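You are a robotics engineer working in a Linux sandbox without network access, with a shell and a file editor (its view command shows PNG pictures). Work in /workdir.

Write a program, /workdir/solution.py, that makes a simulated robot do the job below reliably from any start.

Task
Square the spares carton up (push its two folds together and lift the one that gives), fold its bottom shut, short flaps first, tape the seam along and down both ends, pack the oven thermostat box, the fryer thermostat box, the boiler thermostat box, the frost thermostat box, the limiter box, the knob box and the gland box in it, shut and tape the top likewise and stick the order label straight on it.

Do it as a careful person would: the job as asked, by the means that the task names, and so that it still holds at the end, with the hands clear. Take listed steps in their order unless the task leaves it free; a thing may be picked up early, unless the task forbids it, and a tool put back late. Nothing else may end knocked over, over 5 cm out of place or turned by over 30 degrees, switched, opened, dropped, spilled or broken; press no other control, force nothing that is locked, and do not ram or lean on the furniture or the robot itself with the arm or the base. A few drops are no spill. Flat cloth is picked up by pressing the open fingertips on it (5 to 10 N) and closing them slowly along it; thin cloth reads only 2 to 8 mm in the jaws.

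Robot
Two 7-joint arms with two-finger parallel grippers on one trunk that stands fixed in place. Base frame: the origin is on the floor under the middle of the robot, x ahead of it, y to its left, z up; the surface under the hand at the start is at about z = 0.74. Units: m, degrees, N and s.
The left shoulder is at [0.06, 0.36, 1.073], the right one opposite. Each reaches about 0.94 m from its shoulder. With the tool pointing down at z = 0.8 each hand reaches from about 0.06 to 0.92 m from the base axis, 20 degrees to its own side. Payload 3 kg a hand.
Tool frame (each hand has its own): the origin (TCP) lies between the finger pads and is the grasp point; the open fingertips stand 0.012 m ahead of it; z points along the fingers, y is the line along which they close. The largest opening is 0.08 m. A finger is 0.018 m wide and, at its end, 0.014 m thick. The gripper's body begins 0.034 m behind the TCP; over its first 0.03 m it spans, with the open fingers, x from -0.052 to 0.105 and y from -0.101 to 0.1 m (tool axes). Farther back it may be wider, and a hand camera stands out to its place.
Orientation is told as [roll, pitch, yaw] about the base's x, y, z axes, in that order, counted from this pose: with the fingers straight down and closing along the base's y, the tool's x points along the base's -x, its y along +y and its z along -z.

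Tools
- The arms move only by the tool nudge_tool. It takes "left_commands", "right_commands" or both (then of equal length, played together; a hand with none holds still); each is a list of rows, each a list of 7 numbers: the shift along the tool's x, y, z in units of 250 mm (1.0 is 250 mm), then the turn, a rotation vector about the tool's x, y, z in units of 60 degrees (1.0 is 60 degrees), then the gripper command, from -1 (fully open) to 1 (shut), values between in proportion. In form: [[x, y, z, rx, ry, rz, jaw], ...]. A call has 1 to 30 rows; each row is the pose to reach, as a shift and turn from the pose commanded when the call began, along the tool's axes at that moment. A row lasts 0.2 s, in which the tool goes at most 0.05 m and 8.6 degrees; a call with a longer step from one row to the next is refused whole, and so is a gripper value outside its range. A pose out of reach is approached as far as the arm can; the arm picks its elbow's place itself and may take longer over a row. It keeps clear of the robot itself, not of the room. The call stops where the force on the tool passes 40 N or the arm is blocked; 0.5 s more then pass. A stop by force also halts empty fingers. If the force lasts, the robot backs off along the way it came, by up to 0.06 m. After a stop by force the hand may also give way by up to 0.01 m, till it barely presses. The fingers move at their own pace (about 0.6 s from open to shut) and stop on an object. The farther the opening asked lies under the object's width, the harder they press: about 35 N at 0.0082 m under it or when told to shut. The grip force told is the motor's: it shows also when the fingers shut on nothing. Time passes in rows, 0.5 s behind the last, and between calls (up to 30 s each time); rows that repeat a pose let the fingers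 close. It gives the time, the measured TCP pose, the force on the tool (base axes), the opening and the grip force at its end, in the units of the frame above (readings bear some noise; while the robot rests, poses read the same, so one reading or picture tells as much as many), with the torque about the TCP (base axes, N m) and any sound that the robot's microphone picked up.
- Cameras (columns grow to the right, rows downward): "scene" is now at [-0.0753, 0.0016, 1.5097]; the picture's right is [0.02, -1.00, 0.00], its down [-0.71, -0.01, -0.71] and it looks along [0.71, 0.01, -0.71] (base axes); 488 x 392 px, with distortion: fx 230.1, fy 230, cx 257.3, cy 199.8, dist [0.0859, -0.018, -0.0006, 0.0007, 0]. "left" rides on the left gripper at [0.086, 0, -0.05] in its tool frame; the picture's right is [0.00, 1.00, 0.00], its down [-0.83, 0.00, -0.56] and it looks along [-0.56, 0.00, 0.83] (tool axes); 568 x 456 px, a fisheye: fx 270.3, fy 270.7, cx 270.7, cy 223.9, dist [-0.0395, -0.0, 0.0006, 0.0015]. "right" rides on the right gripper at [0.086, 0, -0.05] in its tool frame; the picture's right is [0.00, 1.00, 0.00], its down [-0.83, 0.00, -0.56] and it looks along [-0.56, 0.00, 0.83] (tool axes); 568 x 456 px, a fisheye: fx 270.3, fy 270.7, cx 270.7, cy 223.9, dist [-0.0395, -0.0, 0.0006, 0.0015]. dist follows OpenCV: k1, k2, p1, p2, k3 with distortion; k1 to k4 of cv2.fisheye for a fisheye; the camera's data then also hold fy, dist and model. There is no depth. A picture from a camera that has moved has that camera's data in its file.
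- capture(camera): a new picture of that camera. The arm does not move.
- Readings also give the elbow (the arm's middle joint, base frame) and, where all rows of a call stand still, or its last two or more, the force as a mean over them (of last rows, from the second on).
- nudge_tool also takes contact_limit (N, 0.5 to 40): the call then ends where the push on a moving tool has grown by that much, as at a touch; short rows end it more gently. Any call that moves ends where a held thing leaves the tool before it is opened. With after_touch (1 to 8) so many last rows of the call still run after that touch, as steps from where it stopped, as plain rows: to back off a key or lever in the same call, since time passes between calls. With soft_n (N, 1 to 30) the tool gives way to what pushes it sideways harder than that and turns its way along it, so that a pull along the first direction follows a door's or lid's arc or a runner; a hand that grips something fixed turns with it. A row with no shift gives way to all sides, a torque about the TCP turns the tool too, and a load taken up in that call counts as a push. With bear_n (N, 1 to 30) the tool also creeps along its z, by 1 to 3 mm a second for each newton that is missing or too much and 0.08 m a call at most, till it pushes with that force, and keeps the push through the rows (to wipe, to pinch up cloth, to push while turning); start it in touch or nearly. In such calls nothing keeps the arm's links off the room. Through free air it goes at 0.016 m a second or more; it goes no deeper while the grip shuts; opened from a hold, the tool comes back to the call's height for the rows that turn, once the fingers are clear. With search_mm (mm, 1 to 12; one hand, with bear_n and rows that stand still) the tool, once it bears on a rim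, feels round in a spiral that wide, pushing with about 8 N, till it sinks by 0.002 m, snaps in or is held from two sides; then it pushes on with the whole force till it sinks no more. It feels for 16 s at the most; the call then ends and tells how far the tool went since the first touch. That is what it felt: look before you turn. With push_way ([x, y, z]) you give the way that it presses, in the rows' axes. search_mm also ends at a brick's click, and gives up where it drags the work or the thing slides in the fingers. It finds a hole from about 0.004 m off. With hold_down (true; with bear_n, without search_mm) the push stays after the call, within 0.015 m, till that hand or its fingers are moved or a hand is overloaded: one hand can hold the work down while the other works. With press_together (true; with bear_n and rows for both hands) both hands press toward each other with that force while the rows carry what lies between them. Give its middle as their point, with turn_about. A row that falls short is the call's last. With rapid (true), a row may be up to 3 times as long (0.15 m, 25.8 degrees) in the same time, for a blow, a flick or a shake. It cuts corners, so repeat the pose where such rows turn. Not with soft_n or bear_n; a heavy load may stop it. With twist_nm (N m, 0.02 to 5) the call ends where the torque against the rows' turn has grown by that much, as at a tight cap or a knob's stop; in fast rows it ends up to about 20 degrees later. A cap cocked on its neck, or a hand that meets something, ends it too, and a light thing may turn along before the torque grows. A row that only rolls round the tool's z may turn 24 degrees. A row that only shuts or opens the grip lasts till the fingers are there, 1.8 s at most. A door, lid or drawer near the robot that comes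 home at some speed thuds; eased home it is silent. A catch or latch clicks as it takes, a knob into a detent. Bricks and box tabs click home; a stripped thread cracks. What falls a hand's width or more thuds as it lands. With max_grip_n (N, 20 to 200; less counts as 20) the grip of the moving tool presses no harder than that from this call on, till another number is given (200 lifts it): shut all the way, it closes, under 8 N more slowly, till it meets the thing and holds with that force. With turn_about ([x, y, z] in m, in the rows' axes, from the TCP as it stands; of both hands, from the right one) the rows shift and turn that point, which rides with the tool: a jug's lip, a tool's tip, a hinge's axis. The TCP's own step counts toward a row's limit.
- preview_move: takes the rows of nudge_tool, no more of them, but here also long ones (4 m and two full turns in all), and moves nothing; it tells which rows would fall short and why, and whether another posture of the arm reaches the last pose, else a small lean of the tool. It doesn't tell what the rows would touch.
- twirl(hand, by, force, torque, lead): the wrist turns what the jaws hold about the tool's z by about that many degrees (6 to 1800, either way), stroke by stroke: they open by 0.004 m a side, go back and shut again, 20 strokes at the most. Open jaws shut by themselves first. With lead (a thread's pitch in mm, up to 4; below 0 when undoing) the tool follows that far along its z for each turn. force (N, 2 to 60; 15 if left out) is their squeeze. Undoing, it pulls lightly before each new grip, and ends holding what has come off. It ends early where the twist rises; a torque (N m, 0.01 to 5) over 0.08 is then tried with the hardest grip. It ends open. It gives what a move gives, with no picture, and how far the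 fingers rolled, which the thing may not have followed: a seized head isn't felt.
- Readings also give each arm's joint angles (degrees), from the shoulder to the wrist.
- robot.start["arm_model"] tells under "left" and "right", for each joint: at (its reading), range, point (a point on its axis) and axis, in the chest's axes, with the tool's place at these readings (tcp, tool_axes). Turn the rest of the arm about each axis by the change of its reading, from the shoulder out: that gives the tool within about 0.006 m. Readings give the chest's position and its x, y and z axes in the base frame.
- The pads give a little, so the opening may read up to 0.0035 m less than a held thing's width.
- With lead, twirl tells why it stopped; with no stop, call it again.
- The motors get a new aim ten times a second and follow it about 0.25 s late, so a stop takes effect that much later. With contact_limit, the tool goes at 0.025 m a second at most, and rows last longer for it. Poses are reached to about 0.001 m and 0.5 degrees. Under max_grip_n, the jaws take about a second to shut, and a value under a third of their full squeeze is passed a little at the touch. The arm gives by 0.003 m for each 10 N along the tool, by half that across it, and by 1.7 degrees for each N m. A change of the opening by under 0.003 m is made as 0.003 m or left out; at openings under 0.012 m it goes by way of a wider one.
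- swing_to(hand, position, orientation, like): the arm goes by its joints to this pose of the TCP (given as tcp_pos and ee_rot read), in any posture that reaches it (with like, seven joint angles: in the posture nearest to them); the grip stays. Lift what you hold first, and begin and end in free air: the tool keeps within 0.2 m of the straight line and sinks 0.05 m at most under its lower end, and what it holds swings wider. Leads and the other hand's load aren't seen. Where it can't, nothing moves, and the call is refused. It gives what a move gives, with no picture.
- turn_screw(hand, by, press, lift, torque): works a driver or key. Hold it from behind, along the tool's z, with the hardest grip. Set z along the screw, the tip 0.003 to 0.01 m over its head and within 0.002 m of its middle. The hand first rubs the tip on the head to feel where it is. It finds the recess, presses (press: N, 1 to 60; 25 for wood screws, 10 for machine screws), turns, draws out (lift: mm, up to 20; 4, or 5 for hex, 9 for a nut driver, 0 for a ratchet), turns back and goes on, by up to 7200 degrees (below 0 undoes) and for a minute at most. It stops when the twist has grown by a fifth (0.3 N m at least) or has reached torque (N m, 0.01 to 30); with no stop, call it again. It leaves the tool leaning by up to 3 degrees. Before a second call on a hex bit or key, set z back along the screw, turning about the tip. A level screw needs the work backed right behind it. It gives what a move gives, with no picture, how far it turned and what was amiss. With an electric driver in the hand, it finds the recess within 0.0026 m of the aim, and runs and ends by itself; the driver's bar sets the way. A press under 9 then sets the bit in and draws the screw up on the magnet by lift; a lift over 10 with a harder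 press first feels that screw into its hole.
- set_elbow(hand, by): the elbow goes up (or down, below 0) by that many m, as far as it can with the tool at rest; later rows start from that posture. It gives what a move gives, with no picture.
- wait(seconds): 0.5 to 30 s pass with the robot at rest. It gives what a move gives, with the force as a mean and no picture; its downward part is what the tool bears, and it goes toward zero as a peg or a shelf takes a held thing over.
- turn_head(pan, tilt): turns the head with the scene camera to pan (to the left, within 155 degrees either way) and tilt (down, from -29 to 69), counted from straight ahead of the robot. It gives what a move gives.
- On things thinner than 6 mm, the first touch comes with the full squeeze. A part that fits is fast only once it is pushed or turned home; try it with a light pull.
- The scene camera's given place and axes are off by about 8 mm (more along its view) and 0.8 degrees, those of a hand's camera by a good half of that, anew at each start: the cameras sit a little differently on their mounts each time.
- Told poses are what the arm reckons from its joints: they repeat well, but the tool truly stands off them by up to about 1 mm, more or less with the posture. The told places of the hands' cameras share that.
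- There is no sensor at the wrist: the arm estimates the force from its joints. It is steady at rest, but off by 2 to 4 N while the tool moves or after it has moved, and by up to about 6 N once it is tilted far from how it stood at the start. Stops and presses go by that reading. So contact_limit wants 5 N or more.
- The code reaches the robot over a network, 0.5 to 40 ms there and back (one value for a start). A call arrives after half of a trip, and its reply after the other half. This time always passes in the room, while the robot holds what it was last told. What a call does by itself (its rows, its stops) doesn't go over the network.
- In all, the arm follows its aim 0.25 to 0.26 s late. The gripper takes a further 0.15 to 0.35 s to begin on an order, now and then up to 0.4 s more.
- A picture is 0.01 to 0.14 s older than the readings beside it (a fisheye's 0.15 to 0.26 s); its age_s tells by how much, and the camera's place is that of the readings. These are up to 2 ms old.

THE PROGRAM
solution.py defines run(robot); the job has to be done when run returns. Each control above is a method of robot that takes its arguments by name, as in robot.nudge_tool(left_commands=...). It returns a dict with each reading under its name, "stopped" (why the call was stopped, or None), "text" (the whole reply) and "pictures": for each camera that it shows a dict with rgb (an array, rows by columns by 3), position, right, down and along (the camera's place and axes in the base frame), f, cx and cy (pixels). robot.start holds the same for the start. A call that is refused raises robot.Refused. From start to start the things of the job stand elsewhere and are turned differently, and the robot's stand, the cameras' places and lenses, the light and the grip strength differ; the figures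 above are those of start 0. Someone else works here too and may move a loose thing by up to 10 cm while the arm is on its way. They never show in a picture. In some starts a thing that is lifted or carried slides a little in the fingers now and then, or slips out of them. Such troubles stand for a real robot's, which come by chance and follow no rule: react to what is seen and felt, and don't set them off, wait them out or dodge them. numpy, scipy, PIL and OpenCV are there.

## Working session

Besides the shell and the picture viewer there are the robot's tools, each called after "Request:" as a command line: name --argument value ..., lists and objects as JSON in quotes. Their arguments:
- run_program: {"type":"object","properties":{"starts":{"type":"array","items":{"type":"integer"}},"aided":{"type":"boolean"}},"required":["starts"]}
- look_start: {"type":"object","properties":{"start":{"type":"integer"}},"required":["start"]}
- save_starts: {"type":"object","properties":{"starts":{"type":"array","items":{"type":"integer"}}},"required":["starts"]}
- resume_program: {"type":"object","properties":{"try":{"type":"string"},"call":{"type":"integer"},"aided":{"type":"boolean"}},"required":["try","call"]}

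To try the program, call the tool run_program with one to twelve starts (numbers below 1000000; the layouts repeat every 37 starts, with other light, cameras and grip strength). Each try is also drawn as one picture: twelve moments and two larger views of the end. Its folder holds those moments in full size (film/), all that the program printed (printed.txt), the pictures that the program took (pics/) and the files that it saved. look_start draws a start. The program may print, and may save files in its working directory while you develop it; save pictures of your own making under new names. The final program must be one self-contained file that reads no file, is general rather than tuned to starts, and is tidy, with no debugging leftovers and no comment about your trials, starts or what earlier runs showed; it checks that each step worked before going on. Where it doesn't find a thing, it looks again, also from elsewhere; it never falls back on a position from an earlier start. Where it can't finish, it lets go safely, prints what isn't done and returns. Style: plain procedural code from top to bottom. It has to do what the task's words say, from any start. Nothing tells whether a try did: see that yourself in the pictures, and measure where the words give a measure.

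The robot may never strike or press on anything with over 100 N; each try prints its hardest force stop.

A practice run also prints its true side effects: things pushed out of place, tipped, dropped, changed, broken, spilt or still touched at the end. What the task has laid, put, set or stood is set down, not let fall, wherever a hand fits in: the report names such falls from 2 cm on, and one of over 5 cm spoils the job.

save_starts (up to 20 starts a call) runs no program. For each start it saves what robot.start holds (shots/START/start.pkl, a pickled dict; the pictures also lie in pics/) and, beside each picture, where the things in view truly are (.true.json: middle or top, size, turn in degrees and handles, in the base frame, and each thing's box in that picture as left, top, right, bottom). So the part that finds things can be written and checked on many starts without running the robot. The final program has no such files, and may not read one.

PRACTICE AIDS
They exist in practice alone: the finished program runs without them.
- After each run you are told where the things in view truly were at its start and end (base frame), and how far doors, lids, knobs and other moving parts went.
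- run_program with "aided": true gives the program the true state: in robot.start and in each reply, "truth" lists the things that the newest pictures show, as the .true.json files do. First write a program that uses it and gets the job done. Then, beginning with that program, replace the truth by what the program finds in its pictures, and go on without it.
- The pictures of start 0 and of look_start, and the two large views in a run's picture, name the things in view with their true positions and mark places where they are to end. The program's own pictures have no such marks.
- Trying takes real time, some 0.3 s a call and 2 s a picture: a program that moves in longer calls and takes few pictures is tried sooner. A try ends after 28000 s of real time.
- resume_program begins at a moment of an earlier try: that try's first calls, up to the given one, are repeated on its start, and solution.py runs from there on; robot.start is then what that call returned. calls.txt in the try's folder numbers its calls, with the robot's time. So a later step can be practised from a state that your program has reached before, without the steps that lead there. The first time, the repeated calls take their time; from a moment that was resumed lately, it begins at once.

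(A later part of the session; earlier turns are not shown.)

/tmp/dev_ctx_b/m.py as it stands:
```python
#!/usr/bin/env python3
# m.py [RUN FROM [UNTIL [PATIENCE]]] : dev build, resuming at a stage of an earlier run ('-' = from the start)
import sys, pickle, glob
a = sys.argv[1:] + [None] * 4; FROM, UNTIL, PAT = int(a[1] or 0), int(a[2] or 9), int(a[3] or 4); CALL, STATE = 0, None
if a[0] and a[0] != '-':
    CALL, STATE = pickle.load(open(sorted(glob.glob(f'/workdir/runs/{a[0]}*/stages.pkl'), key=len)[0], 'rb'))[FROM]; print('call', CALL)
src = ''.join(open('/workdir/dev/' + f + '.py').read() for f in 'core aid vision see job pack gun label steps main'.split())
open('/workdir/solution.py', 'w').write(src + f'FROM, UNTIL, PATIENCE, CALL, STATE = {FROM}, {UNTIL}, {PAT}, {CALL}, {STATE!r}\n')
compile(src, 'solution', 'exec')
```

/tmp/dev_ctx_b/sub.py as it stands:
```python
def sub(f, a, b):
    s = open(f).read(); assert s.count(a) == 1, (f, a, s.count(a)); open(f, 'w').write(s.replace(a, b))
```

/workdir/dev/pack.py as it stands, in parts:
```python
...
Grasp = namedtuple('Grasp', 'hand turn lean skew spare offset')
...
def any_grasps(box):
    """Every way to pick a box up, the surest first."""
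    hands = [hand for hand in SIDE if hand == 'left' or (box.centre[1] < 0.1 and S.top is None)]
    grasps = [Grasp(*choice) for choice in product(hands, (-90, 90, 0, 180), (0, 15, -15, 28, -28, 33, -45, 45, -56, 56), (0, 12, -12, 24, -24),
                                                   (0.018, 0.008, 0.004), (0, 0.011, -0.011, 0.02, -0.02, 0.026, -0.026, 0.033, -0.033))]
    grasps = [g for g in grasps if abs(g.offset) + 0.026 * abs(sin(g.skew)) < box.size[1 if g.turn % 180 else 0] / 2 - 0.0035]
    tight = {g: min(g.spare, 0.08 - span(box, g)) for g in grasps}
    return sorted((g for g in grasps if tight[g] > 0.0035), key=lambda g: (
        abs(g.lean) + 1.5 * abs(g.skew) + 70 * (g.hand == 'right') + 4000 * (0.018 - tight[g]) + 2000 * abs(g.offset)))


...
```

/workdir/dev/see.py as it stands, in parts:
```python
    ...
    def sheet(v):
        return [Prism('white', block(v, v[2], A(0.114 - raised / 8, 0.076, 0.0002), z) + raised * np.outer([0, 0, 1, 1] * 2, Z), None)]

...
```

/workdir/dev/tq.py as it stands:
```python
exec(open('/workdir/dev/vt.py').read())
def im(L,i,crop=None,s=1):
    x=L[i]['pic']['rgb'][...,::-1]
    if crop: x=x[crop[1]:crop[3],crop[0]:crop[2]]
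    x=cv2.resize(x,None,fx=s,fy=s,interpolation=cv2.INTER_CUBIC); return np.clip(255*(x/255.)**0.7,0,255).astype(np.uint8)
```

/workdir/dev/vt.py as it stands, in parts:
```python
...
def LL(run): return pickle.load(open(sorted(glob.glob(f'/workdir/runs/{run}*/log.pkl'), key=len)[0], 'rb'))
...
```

```bash
cd /workdir/dev; cat /workdir/runs/121_start9/log.txt | cut -c1-150 | sed 's/dtype=float32//; s/array//g' | grep -v settle; cat > /tmp/q.py <<'E'
exec(open('/workdir/dev/tq.py').read())
L=LL('121_start9')
I=[i for i,e in enumerate(L) if e['tag'] in ('fetch_gun','trouble')][:3]
sheet([im(L,i) for i in I],3)
E
python3 /tmp/q.py
```

```text
   refused qL[-14 24 -16 99 69 109 50] qR[-153 -54 161  52  89  73  77] [-0 -1 0]
   gun [672 -261] -11.7 1.00 err [1 -2] 0.3
   label [725 -386] -0.1 1.00 err [-0 -1] -0.1
   carton [-2 -1] -0.1 sk-0 1.00 err [0 0] -0.1
PUSHED
   carton [-33 64] 29.2 sk0 0.93 err [1 1] 0.2
   turned F [2 -1 -0] [3 2 2] lag [0 -1 -0] [-0 -0 -0] th=90 ltf=90 rtf=90 ftf=90 btf=90 [514 131 792] 90.0
   carton [-33 66] 90.6 sk1 0.84 err [1 2] 0.6
   carton [0 1] 90.1 sk1 0.82 err [0 -0] 0.1
   turned F [2 -2 0] [2 2 1] lag [0 0 -0] [-1 -0 -0] th=90 ltf=90 rtf=90 ftf=90 btf=90 [636 -19 792] -180.0
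   carton [1 0] 0.2 sk-0 1.00 err [0 -0] 0.2
PUSHED
   carton [23 67] -31.6 sk0 0.99 err [-1 1] 0.4
   turned F [1 -2 -0] [1 1 1] lag [1 0 0] [-1 -1 0] th=90 ltf=90 rtf=90 ftf=90 btf=90 [659 47 792] 180.0
   carton [24 67] -0.2 sk-1 0.99 err [1 0] -0.2
   carton [0 1] -0.2 sk-0 1.00 err [-0 0] -0.2
PUSHED
   carton [-38 119] 35.7 sk-0 0.95 err [2 2] -0.3
   turned F [2 -2 1] [2 0 -0] lag [0 0 0] [-0 -1 -0] th=90 ltf=90 rtf=90 ftf=90 btf=90 [688 187 792] -90.0
   carton [-33 121] 90.8 sk1 0.82 err [1 1] 0.8
   carton [1 1] 89.5 sk0 0.83 err [1 0] -0.5
   turned F [2 -2 -0] [1 1 0] lag [1 0 -0] [-0 0 1] th=90 ltf=90 rtf=90 ftf=90 btf=90 [634 155 792] 0.0
   carton [-0 1] 0.1 sk-0 1.00 err [1 0] 0.1
   gun [660 -246] -1.7 1.00 err [1 -2] 0.3
   label [725 -387] -0.2 1.00 err [-0 -2] -0.2
   aside 0.01
   gun gripped [-40 18 -0] -2.0 0 0.022
   force 20.9
DROP 1
   gun fell [-245 2 347] -76.0 176 0.08
   carton [0 2] 0.4 sk-0 1.00 err [1 1] 0.4
   turned F [2 -2 0] [2 -0 0] lag [0 -1 0] [-0 -1 0] th=90  [634 216 748] 1.0
   handle ('[886 82 751]', ([94., 17., -6.]), ([0.  , 0.36], )) 0.89
   handle ('[888 78 751]', ([97., 12., -8.]), ([0.  , 0.34], )) 0.94
put_gun_back: the tape gun has fallen where the hand cannot get at it
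   TROUBLE call 707 t 1390 ['put_gun_back:1508', 'find_gun:1426'] qL[-34 30 12 104 61 94 44] qR[ 43 40 -24 66 16 77 21]
   handle ('[884 70 759]', ([105.,   1.,  -8.]), ([0.01, 0.29], )) 0.89
   handle ('[890 83 746]', ([93., 17., -6.]), ([0.  , 0.39], )) 0.95
put_gun_back: the tape gun has fallen where the hand cannot get at it
   TROUBLE call 731 t 1419 ['put_gun_back:1508', 'find_gun:1426'] qL[-37 23 12 100 62 102 53] qR[ 17 39 16 66 -10 76 32]
   handle ('[886 83 751]', ([93., 19., -5.]), ([0.  , 0.39], )) 0.88
   handle ('[890 81 747]', ([98., 12., -8.]), ([0.  , 0.33], )) 0.94
put_gun_back: the tape gun has fallen where the hand cannot get at it
   TROUBLE call 754 t 1446 ['put_gun_back:1508', 'find_gun:1426'] qL[-38 25 10 96 60 106 54] qR[ 16 39 19 66 -12 76 34]
TROUBLE the tape gun has fallen where the hand cannot get at it ['test:1874', 'attempt:1830', 'need:187']
```

View /workdir/view/a.png

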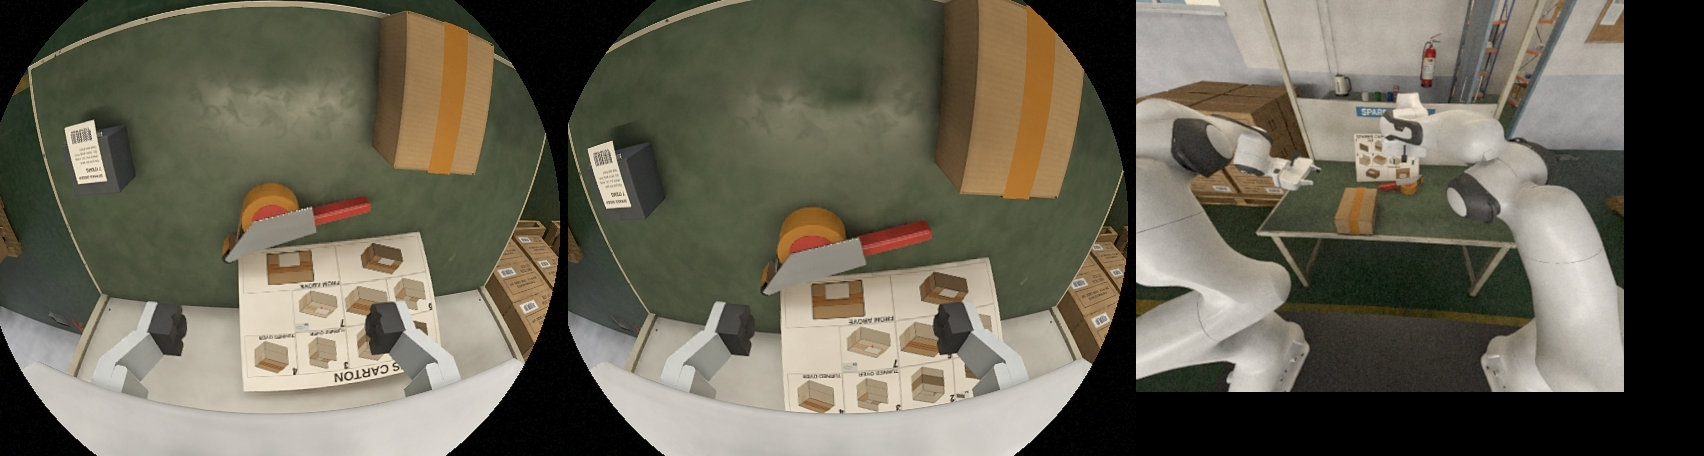

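```bash
cd /workdir/dev; cat > /tmp/e.py <<'E'
from sub import sub
sub('pack.py','''    grasps = [Grasp(*choice) for choice in product(hands, (-90, 90, 0, 180), (0, 15, -15, 28, -28, 33, -45, 45, -56, 56), (0, 12, -12, 24, -24),
                                                   (0.018, 0.008, 0.004), (0, 0.011, -0.011, 0.02, -0.02, 0.026, -0.026, 0.033, -0.033))]
''','''    leans, offsets = (0, 15, -15, 28, -28, 33, -45, 45, -56, 56), (0, 0.011, -0.011, 0.02, -0.02, 0.026, -0.026, 0.033, -0.033)
    grasps = map(Grasp._make, product(hands, (-90, 90, 0, 180), leans, (0, 12, -12, 24, -24), (0.018, 0.008, 0.004), offsets))
''')
E
PYTHONPATH=. python3 /tmp/e.py; ./b.py; ./m.py - 0 9 4; cat sm.sh
```

```text
unused set()
1687 lines; longest 140 ; over 140: 0
#!/bin/bash
# sm.sh RUN : compact summary of all starts of a run
for d in $(ls -d /workdir/runs/$1_start*/ | sort -V); do echo -n "$(basename $d): "
awk '/^   touch/{printf "t%.1f ",$2*1000} /^   strain/{printf "s%.0f ",$2*1000} /^   folds/{printf "f%s ",$2} /^   force/{printf "F%.0f ",$2} /^   slide/{gsub(/[\[\]]/,""); printf "sl%s/%s ",$2,$4} /^   laid/{gsub(/[\[\]]/,""); printf "laid%s,%s,%s ",$2,$3,$5} /^   aside/{if($2>0)printf "aside%s ",$2} /^   cameras/{printf "c%s ",$2} /FINAL/{sub(/.*FINAL label/,""); printf "%s",$0} END{print ""}' $d/log.txt
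grep -E "TROUBLE|BOX.*(none|True)" $d/log.txt | sed 's/ qL.*//' | cut -c1-150 | head -${2:-4}; done
```

Request:
run_program --starts '[311,312,313,314,315,316,317,318,319,320,321,322]' --aided true

```text
start 311: the program ran to its end; ended at 1086 s after 556 calls; force stops 0; side effects: none; picture: runs/122_start311/film.png
truly, at the start (base frame, m): spares carton middle [0.596, 0.093, 0.742], turned -91.0 degrees; oven thermostat box middle [0.589, 0.273, 0.76], turned 132.0 degrees; spares carton inside top [0.551, 0.093, 0.828], turned -91.0 degrees; fryer thermostat box middle [0.806, 0.154, 0.76], turned 94.0 degrees; boiler thermostat box middle [0.893, 0.397, 0.76], turned -54.0 degrees; frost thermostat box middle [0.532, 0.437, 0.76], turned -115.0 degrees; limiter box middle [0.695, 0.413, 0.758], turned -22.0 degrees; knob box middle [0.907, 0.304, 0.761], turned 151.0 degrees; gland box middle [0.793, 0.44, 0.755], turned 161.0 degrees; order label middle [0.675, -0.435, 0.815], turned -90.0 degrees; spares carton left bottom flap middle [0.506, 0.129, 0.749], turned to 0.0 degrees (shut 90.0, open 0.0); spares carton back bottom flap middle [0.501, -0.076, 0.752], turned to 0.0 degrees (shut 90.0, open 0.0); spares carton front bottom flap middle [0.502, 0.093, 0.742], turned to 0.0 degrees (shut 90.0, open 0.0); spares carton left wall middle [0.596, 0.128, 0.749], turned to 2.0 degrees (shut 90.0, open 0.0); spares carton back wall middle [0.594, -0.077, 0.752], turned to 178.0 degrees (shut 90.0, open 0.0); spares carton left top flap middle [0.686, 0.127, 0.749], turned to 0.0 degrees (shut 90.0, open 0.0)
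truly, at the end (base frame, m): spares carton middle [0.635, 0.107, 0.792], turned 0.0 degrees; order label middle [0.635, -0.025, 0.845], turned -89.0 degrees; label feeder middle [0.701, -0.435, 0.777], turned -90.0 degrees
truly, parts that move: spares carton left bottom flap turns from 90 (shut) to 0 (open) degrees: 0 at the start, 0 to 99.2 on the way, 89.9 at the end; spares carton back bottom flap turns from 90 (shut) to 0 (open) degrees: 0 at the start, 0 to 90.3 on the way, 90 at the end; spares carton front bottom flap turns from 90 (shut) to 0 (open) degrees: 0 at the start, 0 to 90.3 on the way, 90.1 at the end; spares carton left wall turns from 90 (shut) to 0 (open) degrees: 2 at the start, 2 to 135 on the way, 89.9 at the end; spares carton back wall turns from 90 (shut) to 0 (open) degrees: 178 at the start, 45 to 178 on the way, 90.1 at the end; spares carton left top flap turns from 90 (shut) to 0 (open) degrees: 0 at the start, 0 to 99.6 on the way, 89.9 at the end; spares carton front top flap turns from 90 (shut) to 0 (open) degrees: 0 at the start, -24.5 to 90.3 on the way, 90.2 at the end; spares carton back top flap turns from 90 (shut) to 0 (open) degrees: 0 at the start, -24.4 to 90.3 on the way, 90.2 at the end
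The label lies 1.1 degrees off the seam.
The carton is packed, taped and labelled.

start 312: the program ran to its end; ended at 1056 s after 542 calls; force stops 1, the hardest at 40 N; side effects: none; picture: runs/122_start312/film.png
truly, at the start (base frame, m): oven thermostat box middle [0.497, 0.242, 0.76], turned -125.0 degrees; spares carton inside top [0.611, 0.115, 0.828], turned -107.0 degrees; fryer thermostat box middle [0.85, -0.021, 0.76], turned -145.0 degrees; boiler thermostat box middle [0.717, 0.344, 0.76], turned 61.0 degrees; frost thermostat box middle [0.603, 0.315, 0.76], turned -83.0 degrees; limiter box middle [0.526, 0.4, 0.758], turned -35.0 degrees; knob box middle [0.842, 0.37, 0.761], turned -64.0 degrees; gland box middle [0.685, 0.45, 0.755], turned -72.0 degrees; order label middle [0.695, -0.521, 0.815], turned -101.0 degrees; spares carton back bottom flap middle [0.513, -0.033, 0.752], turned to 0.0 degrees (shut 90.0, open 0.0); spares carton right bottom flap middle [0.507, -0.067, 0.745], turned to -0.0 degrees (shut 90.0, open 0.0); spares carton back wall middle [0.603, -0.061, 0.752], turned to 178.0 degrees (shut 90.0, open 0.0); spares carton left bottom flap middle [0.579, 0.162, 0.749], turned to 0.0 degrees (shut 90.0, open 0.0); spares carton front bottom flap middle [0.565, 0.129, 0.742], turned to 0.0 degrees (shut 90.0, open 0.0); spares carton left wall middle [0.665, 0.135, 0.749], turned to 2.0 degrees (shut 90.0, open 0.0); spares carton back top flap middle [0.692, -0.089, 0.752], turned to 0.0 degrees (shut 90.0, open 0.0)
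truly, at the end (base frame, m): spares carton middle [0.636, 0.092, 0.792], turned 0.0 degrees; order label middle [0.635, -0.039, 0.845], turned -88.0 degrees; label feeder middle [0.721, -0.527, 0.777], turned -101.0 degrees
truly, parts that move: spares carton back bottom flap turns from 90 (shut) to 0 (open) degrees: 0 at the start, 0 to 90.3 on the way, 90 at the end; spares carton right bottom flap turns from 90 (shut) to 0 (open) degrees: -0 at the start, -0 to 99.1 on the way, 89.7 at the end; spares carton back wall turns from 90 (shut) to 0 (open) degrees: 178 at the start, 45 to 178 on the way, 90.1 at the end; spares carton left bottom flap turns from 90 (shut) to 0 (open) degrees: 0 at the start, 0 to 99.2 on the way, 89.9 at the end; spares carton front bottom flap turns from 90 (shut) to 0 (open) degrees: 0 at the start, 0 to 90.3 on the way, 90 at the end; spares carton left wall turns from 90 (shut) to 0 (open) degrees: 2 at the start, 2 to 135 on the way, 89.9 at the end; spares carton back top flap turns from 90 (shut) to 0 (open) degrees: 0 at the start, -24.3 to 90.3 on the way, 90.2 at the end; spares carton left top flap turns from 90 (shut) to 0 (open) degrees: 0 at the start, 0 to 99.6 on the way, 89.9 at the end
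The boiler thermostat box: stopped in row 4 (left hand): the force on the tool changed by as much as was asked; the commanded pose now lies on the row's line, as far along as the tool got
pack_boxes: stopped in row 3 (left hand): the force on the tool passed its limit at 40 N (the readings are from after the stop); the commanded pose is now the measured one
The label lies 2.5 degrees off the seam.
The carton is packed, taped and labelled.

start 313: the program ran to its end; ended at 1005 s after 514 calls; force stops 0; side effects: none; picture: runs/122_start313/film.png
truly, at the start (base frame, m): spares carton middle [0.635, 0.12, 0.742], turned -90.0 degrees; oven thermostat box middle [0.645, 0.467, 0.76], turned -6.0 degrees; spares carton inside top [0.59, 0.12, 0.828], turned -90.0 degrees; fryer thermostat box middle [0.525, 0.497, 0.76], turned -35.0 degrees; boiler thermostat box middle [0.847, 0.442, 0.76], turned -161.0 degrees; frost thermostat box middle [0.726, 0.303, 0.76], turned 30.0 degrees; limiter box middle [0.622, 0.353, 0.758], turned -68.0 degrees; knob box middle [0.743, 0.503, 0.761], turned 25.0 degrees; gland box middle [0.844, 0.32, 0.755], turned -169.0 degrees; order label middle [0.675, -0.435, 0.815], turned -90.0 degrees; spares carton back bottom flap middle [0.541, -0.05, 0.752], turned to 0.0 degrees (shut 90.0, open 0.0); spares carton back wall middle [0.635, -0.05, 0.752], turned to 178.0 degrees (shut 90.0, open 0.0); spares carton front bottom flap middle [0.541, 0.12, 0.742], turned to 0.0 degrees (shut 90.0, open 0.0); spares carton left bottom flap middle [0.545, 0.155, 0.749], turned to 0.0 degrees (shut 90.0, open 0.0); spares carton back top flap middle [0.729, -0.05, 0.752], turned to 0.0 degrees (shut 90.0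, open 0.0); red tape gun middle [0.654, -0.275, 0.769], turned 0.0 degrees
truly, at the end (base frame, m): spares carton middle [0.636, 0.106, 0.792], turned 0.0 degrees; order label middle [0.637, -0.02, 0.845], turned -90.0 degrees; label feeder middle [0.701, -0.435, 0.777], turned -90.0 degrees
truly, parts that move: spares carton back bottom flap turns from 90 (shut) to 0 (open) degrees: 0 at the start, 0 to 90.3 on the way, 90 at the end; spares carton back wall turns from 90 (shut) to 0 (open) degrees: 178 at the start, 45 to 178 on the way, 90.2 at the end; spares carton front bottom flap turns from 90 (shut) to 0 (open) degrees: 0 at the start, 0 to 90.3 on the way, 90.1 at the end; spares carton left bottom flap turns from 90 (shut) to 0 (open) degrees: 0 at the start, 0 to 99.1 on the way, 89.8 at the end; spares carton back top flap turns from 90 (shut) to 0 (open) degrees: 0 at the start, -25.2 to 90.3 on the way, 90.2 at the end; spares carton left wall turns from 90 (shut) to 0 (open) degrees: 2 at the start, 2 to 135 on the way, 89.8 at the end; spares carton left top flap turns from 90 (shut) to 0 (open) degrees: 0 at the start, 0 to 99.6 on the way, 89.9 at the end; spares carton front top flap turns from 90 (shut) to 0 (open) degrees: 0 at the start, -24.7 to 90.3 on the way, 90.2 at the end
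The oven thermostat box: the oven thermostat box is not in the jaws
The label lies 0.6 degrees off the seam.
The carton is packed, taped and labelled.

start 314: the program ran to its end; ended at 1030 s after 522 calls; force stops 0; side effects: none; picture: runs/122_start314/film.png
truly, at the start (base frame, m): spares carton middle [0.578, 0.085, 0.742], turned -76.0 degrees; oven thermostat box middle [0.526, 0.29, 0.76], turned -80.0 degrees; spares carton inside top [0.534, 0.074, 0.828], turned -76.0 degrees; fryer thermostat box middle [0.643, 0.392, 0.76], turned 155.0 degrees; boiler thermostat box middle [0.85, 0.248, 0.76], turned -99.0 degrees; frost thermostat box middle [0.53, 0.413, 0.76], turned 43.0 degrees; limiter box middle [0.728, 0.272, 0.758], turned 157.0 degrees; knob box middle [0.75, 0.451, 0.761], turned 8.0 degrees; gland box middle [0.918, 0.384, 0.755], turned 2.0 degrees; order label middle [0.709, -0.506, 0.815], turned -112.0 degrees; spares carton back wall middle [0.617, -0.08, 0.752], turned to 178.0 degrees (shut 90.0, open 0.0); spares carton back top flap middle [0.709, -0.058, 0.752], turned to 0.0 degrees (shut 90.0, open 0.0); red tape gun middle [0.658, -0.29, 0.769], turned 2.0 degrees; spares carton back bottom flap middle [0.526, -0.102, 0.752], turned to 0.0 degrees (shut 90.0, open 0.0); spares carton front top flap middle [0.669, 0.107, 0.742], turned to 0.0 degrees (shut 90.0, open 0.0); spares carton left wall middle [0.569, 0.119, 0.749], turned to 2.0 degrees (shut 90.0, open 0.0)
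truly, at the end (base frame, m): spares carton middle [0.636, 0.09, 0.792], turned 0.0 degrees; order label middle [0.637, -0.037, 0.845], turned -90.0 degrees
truly, parts that move: spares carton back wall turns from 90 (shut) to 0 (open) degrees: 178 at the start, 45 to 178 on the way, 90.1 at the end; spares carton back top flap turns from 90 (shut) to 0 (open) degrees: 0 at the start, -24.3 to 90.3 on the way, 90.2 at the end; spares carton back bottom flap turns from 90 (shut) to 0 (open) degrees: 0 at the start, 0 to 90.3 on the way, 90 at the end; spares carton front top flap turns from 90 (shut) to 0 (open) degrees: 0 at the start, -24.6 to 90.3 on the way, 90.2 at the end; spares carton left wall turns from 90 (shut) to 0 (open) degrees: 2 at the start, 2 to 135 on the way, 89.9 at the end; spares carton left bottom flap turns from 90 (shut) to 0 (open) degrees: 0 at the start, 0 to 99.4 on the way, 89.8 at the end; spares carton front bottom flap turns from 90 (shut) to 0 (open) degrees: 0 at the start, 0 to 90.3 on the way, 90.1 at the end; spares carton left top flap turns from 90 (shut) to 0 (open) degrees: 0 at the start, 0 to 99.6 on the way, 89.9 at the end
The label lies 0.8 degrees off the seam.
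The carton is packed, taped and labelled.

start 315: the program ran to its end; ended at 1065 s after 558 calls; force stops 0; side effects: none; picture: runs/122_start315/film.png
truly, at the start (base frame, m): spares carton middle [0.627, 0.122, 0.742], turned -67.0 degrees; oven thermostat box middle [0.561, 0.354, 0.76], turned -85.0 degrees; spares carton inside top [0.586, 0.104, 0.828], turned -67.0 degrees; fryer thermostat box middle [0.775, 0.325, 0.76], turned -178.0 degrees; boiler thermostat box middle [0.683, 0.409, 0.76], turned -158.0 degrees; frost thermostat box middle [0.532, 0.605, 0.76], turned -23.0 degrees; limiter box middle [0.626, 0.531, 0.758], turned -121.0 degrees; knob box middle [0.806, 0.493, 0.761], turned -43.0 degrees; gland box middle [0.895, 0.436, 0.755], turned 39.0 degrees; order label middle [0.588, -0.371, 0.815], turned -86.0 degrees; spares carton left bottom flap middle [0.531, 0.119, 0.749], turned to 0.0 degrees (shut 90.0, open 0.0); spares carton front bottom flap middle [0.54, 0.086, 0.742], turned to 0.0 degrees (shut 90.0, open 0.0); spares carton back bottom flap middle [0.606, -0.071, 0.752], turned to 0.0 degrees (shut 90.0, open 0.0); spares carton left wall middle [0.614, 0.154, 0.749], turned to 2.0 degrees (shut 90.0, open 0.0); spares carton back wall middle [0.692, -0.035, 0.752], turned to 178.0 degrees (shut 90.0, open 0.0); spares carton left top flap middle [0.697, 0.189, 0.749], turned to 0.0 degrees (shut 90.0, open 0.0)
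truly, at the end (base frame, m): spares carton middle [0.636, 0.16, 0.792], turned 0.0 degrees; order label middle [0.635, 0.03, 0.845], turned -89.0 degrees; label feeder middle [0.614, -0.369, 0.777], turned -86.0 degrees
truly, parts that move: spares carton left bottom flap turns from 90 (shut) to 0 (open) degrees: 0 at the start, 0 to 99.4 on the way, 89.8 at the end; spares carton front bottom flap turns from 90 (shut) to 0 (open) degrees: 0 at the start, 0 to 90.3 on the way, 90.1 at the end; spares carton back bottom flap turns from 90 (shut) to 0 (open) degrees: 0 at the start, 0 to 90.3 on the way, 90 at the end; spares carton left wall turns from 90 (shut) to 0 (open) degrees: 2 at the start, 2 to 135 on the way, 89.9 at the end; spares carton back wall turns from 90 (shut) to 0 (open) degrees: 178 at the start, 45 to 178 on the way, 90.1 at the end; spares carton left top flap turns from 90 (shut) to 0 (open) degrees: 0 at the start, 0 to 99.7 on the way, 89.9 at the end; spares carton front top flap turns from 90 (shut) to 0 (open) degrees: 0 at the start, -24.4 to 90.3 on the way, 90.2 at the end; spares carton back top flap turns from 90 (shut) to 0 (open) degrees: 0 at the start, -25 to 90.3 on the way, 90.2 at the end
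The label lies 1.6 degrees off the seam.
The carton is packed, taped and labelled.

start 316: the program ran to its end; ended at 1054 s after 543 calls; force stops 0; side effects: none; picture: runs/122_start316/film.png
truly, at the start (base frame, m): spares carton middle [0.635, 0.02, 0.742], turned -90.0 degrees; oven thermostat box middle [0.509, 0.202, 0.76], turned 80.0 degrees; spares carton inside top [0.59, 0.02, 0.828], turned -90.0 degrees; fryer thermostat box middle [0.637, 0.203, 0.76], turned 145.0 degrees; boiler thermostat box middle [0.689, 0.318, 0.76], turned 10.0 degrees; frost thermostat box middle [0.524, 0.366, 0.76], turned -38.0 degrees; limiter box middle [0.83, 0.135, 0.758], turned 101.0 degrees; knob box middle [0.689, 0.405, 0.761], turned -117.0 degrees; gland box middle [0.828, 0.357, 0.755], turned -92.0 degrees; order label middle [0.675, -0.535, 0.815], turned -90.0 degrees; spares carton back bottom flap middle [0.541, -0.15, 0.752], turned to 0.0 degrees (shut 90.0, open 0.0); spares carton front bottom flap middle [0.541, 0.02, 0.742], turned to 0.0 degrees (shut 90.0, open 0.0); spares carton left bottom flap middle [0.545, 0.055, 0.749], turned to 0.0 degrees (shut 90.0, open 0.0); spares carton back wall middle [0.635, -0.15, 0.752], turned to 178.0 degrees (shut 90.0, open 0.0); spares carton left wall middle [0.635, 0.055, 0.749], turned to 2.0 degrees (shut 90.0, open 0.0); spares carton back top flap middle [0.729, -0.15, 0.752], turned to 0.0 degrees (shut 90.0, open 0.0)
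truly, at the end (base frame, m): spares carton middle [0.636, 0.077, 0.792], turned 0.0 degrees; order label middle [0.636, -0.05, 0.845], turned -89.0 degrees; label feeder middle [0.701, -0.535, 0.777], turned -90.0 degrees; red tape gun middle [0.653, -0.364, 0.769], turned 0.0 degrees
truly, parts that move: spares carton back bottom flap turns from 90 (shut) to 0 (open) degrees: 0 at the start, 0 to 90.3 on the way, 90 at the end; spares carton front bottom flap turns from 90 (shut) to 0 (open) degrees: 0 at the start, 0 to 90.3 on the way, 90.1 at the end; spares carton left bottom flap turns from 90 (shut) to 0 (open) degrees: 0 at the start, 0 to 99.2 on the way, 89.9 at the end; spares carton back wall turns from 90 (shut) to 0 (open) degrees: 178 at the start, 45 to 178 on the way, 90.1 at the end; spares carton left wall turns from 90 (shut) to 0 (open) degrees: 2 at the start, 2 to 135 on the way, 89.9 at the end; spares carton back top flap turns from 90 (shut) to 0 (open) degrees: 0 at the start, -25.2 to 90.3 on the way, 90.2 at the end; spares carton left top flap turns from 90 (shut) to 0 (open) degrees: 0 at the start, 0 to 99.4 on the way, 89.9 at the end; spares carton front top flap turns from 90 (shut) to 0 (open) degrees: 0 at the start, -24.6 to 90.3 on the way, 90.2 at the end
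The label lies 1.1 degrees off the seam.
The carton is packed, taped and labelled.

start 317: the program ran to its end; ended at 1081 s after 552 calls; force stops 0; side effects: none; picture: runs/122_start317/film.png
truly, at the start (base frame, m): spares carton middle [0.612, 0.074, 0.742], turned -66.0 degrees; oven thermostat box middle [0.581, 0.502, 0.76], turned 161.0 degrees; spares carton inside top [0.571, 0.056, 0.828], turned -66.0 degrees; fryer thermostat box middle [0.691, 0.321, 0.76], turned -162.0 degrees; boiler thermostat box middle [0.914, 0.342, 0.76], turned -83.0 degrees; frost thermostat box middle [0.689, 0.47, 0.76], turned -54.0 degrees; limiter box middle [0.561, 0.381, 0.758], turned -102.0 degrees; knob box middle [0.793, 0.3, 0.761], turned -109.0 degrees; gland box middle [0.832, 0.47, 0.755], turned 73.0 degrees; order label middle [0.663, -0.456, 0.815], turned -88.0 degrees; spares carton front bottom flap middle [0.527, 0.035, 0.742], turned to 0.0 degrees (shut 90.0, open 0.0); spares carton left bottom flap middle [0.516, 0.069, 0.749], turned to 0.0 degrees (shut 90.0, open 0.0); spares carton back bottom flap middle [0.597, -0.119, 0.752], turned to 0.0 degrees (shut 90.0, open 0.0); spares carton left wall middle [0.598, 0.106, 0.749], turned to 2.0 degrees (shut 90.0, open 0.0); spares carton back wall middle [0.682, -0.081, 0.752], turned to 178.0 degrees (shut 90.0, open 0.0); spares carton left top flap middle [0.679, 0.143, 0.749], turned to 0.0 degrees (shut 90.0, open 0.0)
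truly, at the end (base frame, m): spares carton middle [0.635, 0.095, 0.792], turned 0.0 degrees; order label middle [0.636, -0.036, 0.845], turned -90.0 degrees; label feeder middle [0.689, -0.455, 0.777], turned -88.0 degrees
truly, parts that move: spares carton front bottom flap turns from 90 (shut) to 0 (open) degrees: 0 at the start, 0 to 90.3 on the way, 90.1 at the end; spares carton left bottom flap turns from 90 (shut) to 0 (open) degrees: 0 at the start, 0 to 99.5 on the way, 89.9 at the end; spares carton back bottom flap turns from 90 (shut) to 0 (open) degrees: 0 at the start, 0 to 90.3 on the way, 90 at the end; spares carton left wall turns from 90 (shut) to 0 (open) degrees: 2 at the start, 2 to 135 on the way, 89.9 at the end; spares carton back wall turns from 90 (shut) to 0 (open) degrees: 178 at the start, 45 to 178 on the way, 90.1 at the end; spares carton left top flap turns from 90 (shut) to 0 (open) degrees: 0 at the start, 0 to 99.6 on the way, 89.9 at the end; spares carton front top flap turns from 90 (shut) to 0 (open) degrees: 0 at the start, -24.3 to 90.3 on the way, 90.2 at the end; spares carton back top flap turns from 90 (shut) to 0 (open) degrees: 0 at the start, -24.8 to 90.3 on the way, 90.2 at the end
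The label lies 0.5 degrees off the seam.
The carton is packed, taped and labelled.

start 318: the program ran to its end; ended at 1053 s after 542 calls; force stops 0; side effects: none; picture: runs/122_start318/film.png
truly, at the start (base frame, m): spares carton middle [0.664, 0.206, 0.742], turned -72.0 degrees; oven thermostat box middle [0.656, 0.481, 0.76], turned -87.0 degrees; spares carton inside top [0.621, 0.192, 0.828], turned -72.0 degrees; fryer thermostat box middle [0.631, 0.381, 0.76], turned -88.0 degrees; boiler thermostat box middle [0.757, 0.423, 0.76], turned 158.0 degrees; frost thermostat box middle [0.864, 0.316, 0.76], turned 89.0 degrees; limiter box middle [0.513, 0.392, 0.758], turned 165.0 degrees; knob box middle [0.549, 0.496, 0.761], turned 5.0 degrees; gland box middle [0.737, 0.575, 0.755], turned 82.0 degrees; order label middle [0.706, -0.469, 0.815], turned -80.0 degrees; spares carton back bottom flap middle [0.627, 0.016, 0.752], turned to 0.0 degrees (shut 90.0, open 0.0); spares carton back wall middle [0.716, 0.044, 0.752], turned to 178.0 degrees (shut 90.0, open 0.0); spares carton back top flap middle [0.805, 0.073, 0.752], turned to 0.0 degrees (shut 90.0, open 0.0); red tape gun middle [0.714, -0.25, 0.769], turned 22.0 degrees; spares carton front bottom flap middle [0.574, 0.177, 0.742], turned to 0.0 degrees (shut 90.0, open 0.0); spares carton left bottom flap middle [0.567, 0.212, 0.749], turned to 0.0 degrees (shut 90.0, open 0.0)
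truly, at the end (base frame, m): spares carton middle [0.634, 0.116, 0.792], turned 0.0 degrees; order label middle [0.635, -0.011, 0.845], turned -89.0 degrees
truly, parts that move: spares carton back bottom flap turns from 90 (shut) to 0 (open) degrees: 0 at the start, 0 to 90.3 on the way, 90 at the end; spares carton back wall turns from 90 (shut) to 0 (open) degrees: 178 at the start, 45 to 178 on the way, 90.1 at the end; spares carton back top flap turns from 90 (shut) to 0 (open) degrees: 0 at the start, -24.1 to 90.3 on the way, 90.2 at the end; spares carton front bottom flap turns from 90 (shut) to 0 (open) degrees: 0 at the start, 0 to 90.3 on the way, 90 at the end; spares carton left bottom flap turns from 90 (shut) to 0 (open) degrees: 0 at the start, 0 to 99.3 on the way, 89.8 at the end; spares carton left wall turns from 90 (shut) to 0 (open) degrees: 2 at the start, 2 to 135 on the way, 89.9 at the end; spares carton left top flap turns from 90 (shut) to 0 (open) degrees: 0 at the start, 0 to 99.6 on the way, 89.9 at the end; spares carton front top flap turns from 90 (shut) to 0 (open) degrees: 0 at the start, -25 to 90.3 on the way, 90.2 at the end
The oven thermostat box: stopped in row 8 (left hand): the held thing left the tool; the commanded pose is now the measured one
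The label lies 1.0 degrees off the seam.
The carton is packed, taped and labelled.

start 319: the program ran to its end; ended at 1078 s after 548 calls; force stops 0; side effects: none; picture: runs/122_start319/film.png
truly, at the start (base frame, m): spares carton middle [0.687, 0.019, 0.742], turned -75.0 degrees; oven thermostat box middle [0.759, 0.332, 0.76], turned 111.0 degrees; spares carton inside top [0.644, 0.007, 0.828], turned -75.0 degrees; fryer thermostat box middle [0.507, 0.296, 0.76], turned 84.0 degrees; boiler thermostat box middle [0.656, 0.25, 0.76], turned 114.0 degrees; frost thermostat box middle [0.503, 0.166, 0.76], turned -30.0 degrees; limiter box middle [0.606, 0.361, 0.758], turned -174.0 degrees; knob box middle [0.868, 0.228, 0.761], turned 149.0 degrees; gland box middle [0.773, 0.458, 0.755], turned 115.0 degrees; order label middle [0.683, -0.53, 0.815], turned -127.0 degrees; spares carton back bottom flap middle [0.64, -0.17, 0.752], turned to 0.0 degrees (shut 90.0, open 0.0); spares carton front bottom flap middle [0.596, -0.005, 0.742], turned to 0.0 degrees (shut 90.0, open 0.0); spares carton left bottom flap middle [0.591, 0.03, 0.749], turned to 0.0 degrees (shut 90.0, open 0.0); spares carton back wall middle [0.73, -0.146, 0.752], turned to 178.0 degrees (shut 90.0, open 0.0); spares carton left wall middle [0.678, 0.052, 0.749], turned to 2.0 degrees (shut 90.0, open 0.0); red tape gun middle [0.65, -0.357, 0.769], turned 0.0 degrees
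truly, at the end (base frame, m): spares carton middle [0.636, 0.077, 0.792], turned 0.0 degrees; order label middle [0.635, -0.049, 0.845], turned -89.0 degrees; red tape gun middle [0.648, -0.359, 0.769], turned 1.0 degrees; label feeder middle [0.703, -0.545, 0.777], turned -127.0 degrees
truly, parts that move: spares carton back bottom flap turns from 90 (shut) to 0 (open) degrees: 0 at the start, 0 to 90.3 on the way, 90 at the end; spares carton front bottom flap turns from 90 (shut) to 0 (open) degrees: 0 at the start, 0 to 90.3 on the way, 90.1 at the end; spares carton left bottom flap turns from 90 (shut) to 0 (open) degrees: 0 at the start, 0 to 99.1 on the way, 89.9 at the end; spares carton back wall turns from 90 (shut) to 0 (open) degrees: 178 at the start, 45 to 178 on the way, 90.1 at the end; spares carton left wall turns from 90 (shut) to 0 (open) degrees: 2 at the start, 2 to 135 on the way, 89.9 at the end; spares carton left top flap turns from 90 (shut) to 0 (open) degrees: 0 at the start, 0 to 99.6 on the way, 89.9 at the end; spares carton front top flap turns from 90 (shut) to 0 (open) degrees: 0 at the start, -24.1 to 90.3 on the way, 90.2 at the end; spares carton back top flap turns from 90 (shut) to 0 (open) degrees: 0 at the start, -24.8 to 90.3 on the way, 90.1 at the end
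The label lies 1.3 degrees off the seam.
The carton is packed, taped and labelled.

start 320: the program ran to its end; ended at 1006 s after 546 calls; force stops 0; side effects: none; picture: runs/122_start320/film.png
truly, at the start (base frame, m): oven thermostat box middle [0.585, 0.365, 0.76], turned -88.0 degrees; spares carton inside top [0.64, 0.17, 0.828], turned -90.0 degrees; fryer thermostat box middle [0.682, 0.349, 0.76], turned -61.0 degrees; boiler thermostat box middle [0.779, 0.338, 0.76], turned 90.0 degrees; frost thermostat box middle [0.594, 0.491, 0.76], turned -13.0 degrees; limiter box middle [0.807, 0.532, 0.758], turned -142.0 degrees; knob box middle [0.889, 0.196, 0.761], turned -29.0 degrees; gland box middle [0.897, 0.112, 0.755], turned 140.0 degrees; order label middle [0.725, -0.385, 0.815], turned -90.0 degrees; spares carton back bottom flap middle [0.591, 0.0, 0.752], turned to 0.0 degrees (shut 90.0, open 0.0); spares carton back wall middle [0.685, 0.0, 0.752], turned to 178.0 degrees (shut 90.0, open 0.0); spares carton front bottom flap middle [0.591, 0.17, 0.742], turned to 0.0 degrees (shut 90.0, open 0.0); spares carton back top flap middle [0.779, 0.0, 0.752], turned to 0.0 degrees (shut 90.0, open 0.0); red tape gun middle [0.704, -0.225, 0.769], turned 0.0 degrees; spares carton left bottom flap middle [0.595, 0.205, 0.749], turned to 0.0 degrees (shut 90.0, open 0.0); spares carton left wall middle [0.685, 0.205, 0.749], turned to 2.0 degrees (shut 90.0, open 0.0)
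truly, at the end (base frame, m): spares carton middle [0.634, 0.302, 0.792], turned 0.0 degrees; spares carton inside top [0.635, 0.216, 0.748], turned 0.0 degrees; knob box middle [0.651, 0.187, 0.807], turned 179.0 degrees; gland box middle [0.652, 0.25, 0.801], turned 0.0 degrees; order label middle [0.725, -0.385, 0.815], turned -90.0 degrees; spares carton front top flap middle [0.634, 0.273, 0.875], turned to 42.3 degrees (shut 90.0, open 0.0); label feeder middle [0.751, -0.385, 0.777], turned -90.0 degrees; red tape gun middle [0.975, -0.126, 0.789], turned 127.0 degrees; spares carton right top flap middle [0.713, 0.216, 0.842], turned to 86.6 degrees (shut 90.0, open 0.0); spares carton left top flap middle [0.556, 0.215, 0.842], turned to 86.6 degrees (shut 90.0, open 0.0); spares carton back top flap middle [0.635, 0.153, 0.879], turned to 34.6 degrees (shut 90.0, open 0.0); spares carton right wall middle [0.757, 0.216, 0.792], turned to 89.9 degrees (shut 90.0, open 0.0); spares carton left wall middle [0.513, 0.215, 0.792], turned to 89.9 degrees (shut 90.0, open 0.0)
truly, parts that move: spares carton back bottom flap turns from 90 (shut) to 0 (open) degrees: 0 at the start, 0 to 90.3 on the way, 90 at the end; spares carton back wall turns from 90 (shut) to 0 (open) degrees: 178 at the start, 45 to 178 on the way, 90.1 at the end; spares carton front bottom flap turns from 90 (shut) to 0 (open) degrees: 0 at the start, 0 to 90.3 on the way, 90.1 at the end; spares carton back top flap turns from 90 (shut) to 0 (open) degrees: 0 at the start, -24.9 to 90.3 on the way, 34.6 at the end; spares carton left bottom flap turns from 90 (shut) to 0 (open) degrees: 0 at the start, 0 to 99.1 on the way, 89.9 at the end; spares carton left wall turns from 90 (shut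) to 0 (open) degrees: 2 at the start, 2 to 135 on the way, 89.9 at the end; spares carton left top flap turns from 90 (shut) to 0 (open) degrees: 0 at the start, 0 to 99.5 on the way, 86.6 at the end; spares carton front top flap turns from 90 (shut) to 0 (open) degrees: 0 at the start, -24.3 to 90.3 on the way, 42.3 at the end
tape_seam: stopped in row 27 (right hand): the held thing left the tool; the commanded pose is now the measured one
put_gun_back: the tape gun has fallen where the hand cannot get at it
put_gun_back: the tape gun was not in the jaws
put_gun_back: the tape gun has fallen where the hand cannot get at it
tape_seam: the tape gun has fallen where the hand cannot get at it

start 321: the program ran to its end; ended at 1055 s after 543 calls; force stops 0; side effects: none; picture: runs/122_start321/film.png
truly, at the start (base frame, m): spares carton middle [0.559, 0.06, 0.742], turned -83.0 degrees; oven thermostat box middle [0.616, 0.392, 0.76], turned 169.0 degrees; spares carton inside top [0.515, 0.054, 0.828], turned -83.0 degrees; fryer thermostat box middle [0.618, 0.241, 0.76], turned -72.0 degrees; boiler thermostat box middle [0.891, 0.353, 0.76], turned -146.0 degrees; frost thermostat box middle [0.503, 0.38, 0.76], turned 121.0 degrees; limiter box middle [0.783, 0.269, 0.758], turned 125.0 degrees; knob box middle [0.876, 0.243, 0.761], turned 84.0 degrees; gland box middle [0.775, 0.365, 0.755], turned 16.0 degrees; order label middle [0.753, -0.543, 0.815], turned -66.0 degrees; spares carton back top flap middle [0.674, -0.096, 0.752], turned to 0.0 degrees (shut 90.0, open 0.0); spares carton back wall middle [0.581, -0.108, 0.752], turned to 178.0 degrees (shut 90.0, open 0.0); red tape gun middle [0.676, -0.347, 0.769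], turned 3.0 degrees; spares carton back bottom flap middle [0.488, -0.121, 0.752], turned to 0.0 degrees (shut 90.0, open 0.0); carton leaflet middle [0.98, -0.155, 0.873], turned -83.0 degrees; spares carton front top flap middle [0.652, 0.072, 0.742], turned to 0.0 degrees (shut 90.0, open 0.0)
truly, at the end (base frame, m): spares carton middle [0.636, 0.077, 0.792], turned 0.0 degrees; order label middle [0.637, -0.059, 0.845], turned -88.0 degrees
truly, parts that move: spares carton back top flap turns from 90 (shut) to 0 (open) degrees: 0 at the start, -24.6 to 90.3 on the way, 90.2 at the end; spares carton back wall turns from 90 (shut) to 0 (open) degrees: 178 at the start, 45 to 178 on the way, 90.1 at the end; spares carton back bottom flap turns from 90 (shut) to 0 (open) degrees: 0 at the start, 0 to 90.3 on the way, 90 at the end; spares carton front top flap turns from 90 (shut) to 0 (open) degrees: 0 at the start, -24.6 to 90.3 on the way, 90.2 at the end; spares carton left bottom flap turns from 90 (shut) to 0 (open) degrees: 0 at the start, 0 to 99.4 on the way, 89.8 at the end; spares carton front bottom flap turns from 90 (shut) to 0 (open) degrees: 0 at the start, 0 to 90.3 on the way, 90 at the end; spares carton left wall turns from 90 (shut) to 0 (open) degrees: 2 at the start, 2 to 135 on the way, 89.9 at the end; spares carton left top flap turns from 90 (shut) to 0 (open) degrees: 0 at the start, 0 to 99.6 on the way, 89.9 at the end
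The boiler thermostat box: the boiler thermostat box is not in the jaws
The label lies 2.2 degrees off the seam.
The carton is packed, taped and labelled.

start 322: the program ran to its end; ended at 415 s after 242 calls; force stops 0; side effects: none; picture: runs/122_start322/film.png
truly, at the start (base frame, m): spares carton middle [0.629, 0.005, 0.742], turned -80.0 degrees; oven thermostat box middle [0.565, 0.229, 0.76], turned -55.0 degrees; spares carton inside top [0.585, -0.002, 0.828], turned -80.0 degrees; fryer thermostat box middle [0.832, 0.061, 0.76], turned 147.0 degrees; boiler thermostat box middle [0.853, 0.206, 0.76], turned -46.0 degrees; frost thermostat box middle [0.574, 0.402, 0.76], turned 68.0 degrees; limiter box middle [0.675, 0.233, 0.758], turned -30.0 degrees; knob box middle [0.706, 0.436, 0.761], turned -23.0 degrees; gland box middle [0.71, 0.328, 0.755], turned 57.0 degrees; order label middle [0.775, -0.558, 0.815], turned -85.0 degrees; spares carton back bottom flap middle [0.565, -0.178, 0.752], turned to 0.0 degrees (shut 90.0, open 0.0); spares carton back wall middle [0.658, -0.162, 0.752], turned to 178.0 degrees (shut 90.0, open 0.0); spares carton front bottom flap middle [0.536, -0.011, 0.742], turned to 0.0 degrees (shut 90.0, open 0.0); spares carton back top flap middle [0.75, -0.146, 0.752], turned to 0.0 degrees (shut 90.0, open 0.0); red tape gun middle [0.656, -0.393, 0.769], turned 3.0 degrees; spares carton left bottom flap middle [0.534, 0.025, 0.749], turned to 0.0 degrees (shut 90.0, open 0.0)
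truly, at the end (base frame, m): spares carton middle [0.629, 0.026, 0.876], turned 0.0 degrees; oven thermostat box middle [0.566, 0.244, 0.76], turned -64.0 degrees; spares carton inside top [0.63, 0.113, 0.921], turned 0.0 degrees; fryer thermostat box middle [0.8, 0.482, 0.76], turned 90.0 degrees; boiler thermostat box middle [0.8, 0.243, 0.76], turned 180.0 degrees; frost thermostat box middle [0.574, 0.402, 0.76], turned 68.0 degrees; limiter box middle [0.674, 0.241, 0.758], turned -28.0 degrees; knob box middle [0.706, 0.436, 0.761], turned -23.0 degrees; gland box middle [0.71, 0.328, 0.755], turned 57.0 degrees; order label middle [0.775, -0.558, 0.815], turned -85.0 degrees; spares carton front bottom flap middle [0.629, 0.053, 0.96], turned to 39.8 degrees (shut 90.0, open 0.0); spares carton right bottom flap middle [0.709, 0.112, 0.926], turned to 86.7 degrees (shut 90.0, open 0.0); spares carton right wall middle [0.752, 0.112, 0.876], turned to 89.9 degrees (shut 90.0, open 0.0); spares carton back bottom flap middle [0.63, 0.171, 0.959], turned to 41.7 degrees (shut 90.0, open 0.0); spares carton left bottom flap middle [0.551, 0.113, 0.926], turned to 86.5 degrees (shut 90.0, open 0.0); spares carton back wall middle [0.631, 0.2, 0.876], turned to 90.1 degrees (shut 90.0, open 0.0)
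truly, parts that move: spares carton back bottom flap turns from 90 (shut) to 0 (open) degrees: 0 at the start, 0 to 90.3 on the way, 41.7 at the end; spares carton back wall turns from 90 (shut) to 0 (open) degrees: 178 at the start, 45 to 178 on the way, 90.1 at the end; spares carton front bottom flap turns from 90 (shut) to 0 (open) degrees: 0 at the start, 0 to 90.3 on the way, 39.8 at the end; spares carton back top flap turns from 90 (shut) to 0 (open) degrees: 0 at the start, -0.1 to 1 on the way, 1 at the end; spares carton left bottom flap turns from 90 (shut) to 0 (open) degrees: 0 at the start, 0 to 99.3 on the way, 86.5 at the end; spares carton left wall turns from 90 (shut) to 0 (open) degrees: 2 at the start, 2 to 135 on the way, 89.9 at the end; spares carton left top flap turns from 90 (shut) to 0 (open) degrees: 0 at the start, 0 to 0 on the way, 0 at the end; spares carton front top flap turns from 90 (shut) to 0 (open) degrees: 0 at the start, 0 to 1.1 on the way, 0.7 at the end
tape_seam: stopped in row 29 (right hand): the held thing left the tool; the commanded pose is now the measured one
put_gun_back: the tape gun has fallen where the hand cannot get at it
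put_gun_back: the tape gun has fallen where the hand cannot get at it
put_gun_back: the tape gun has fallen where the hand cannot get at it
tape_seam: the tape gun has fallen where the hand cannot get at it
```

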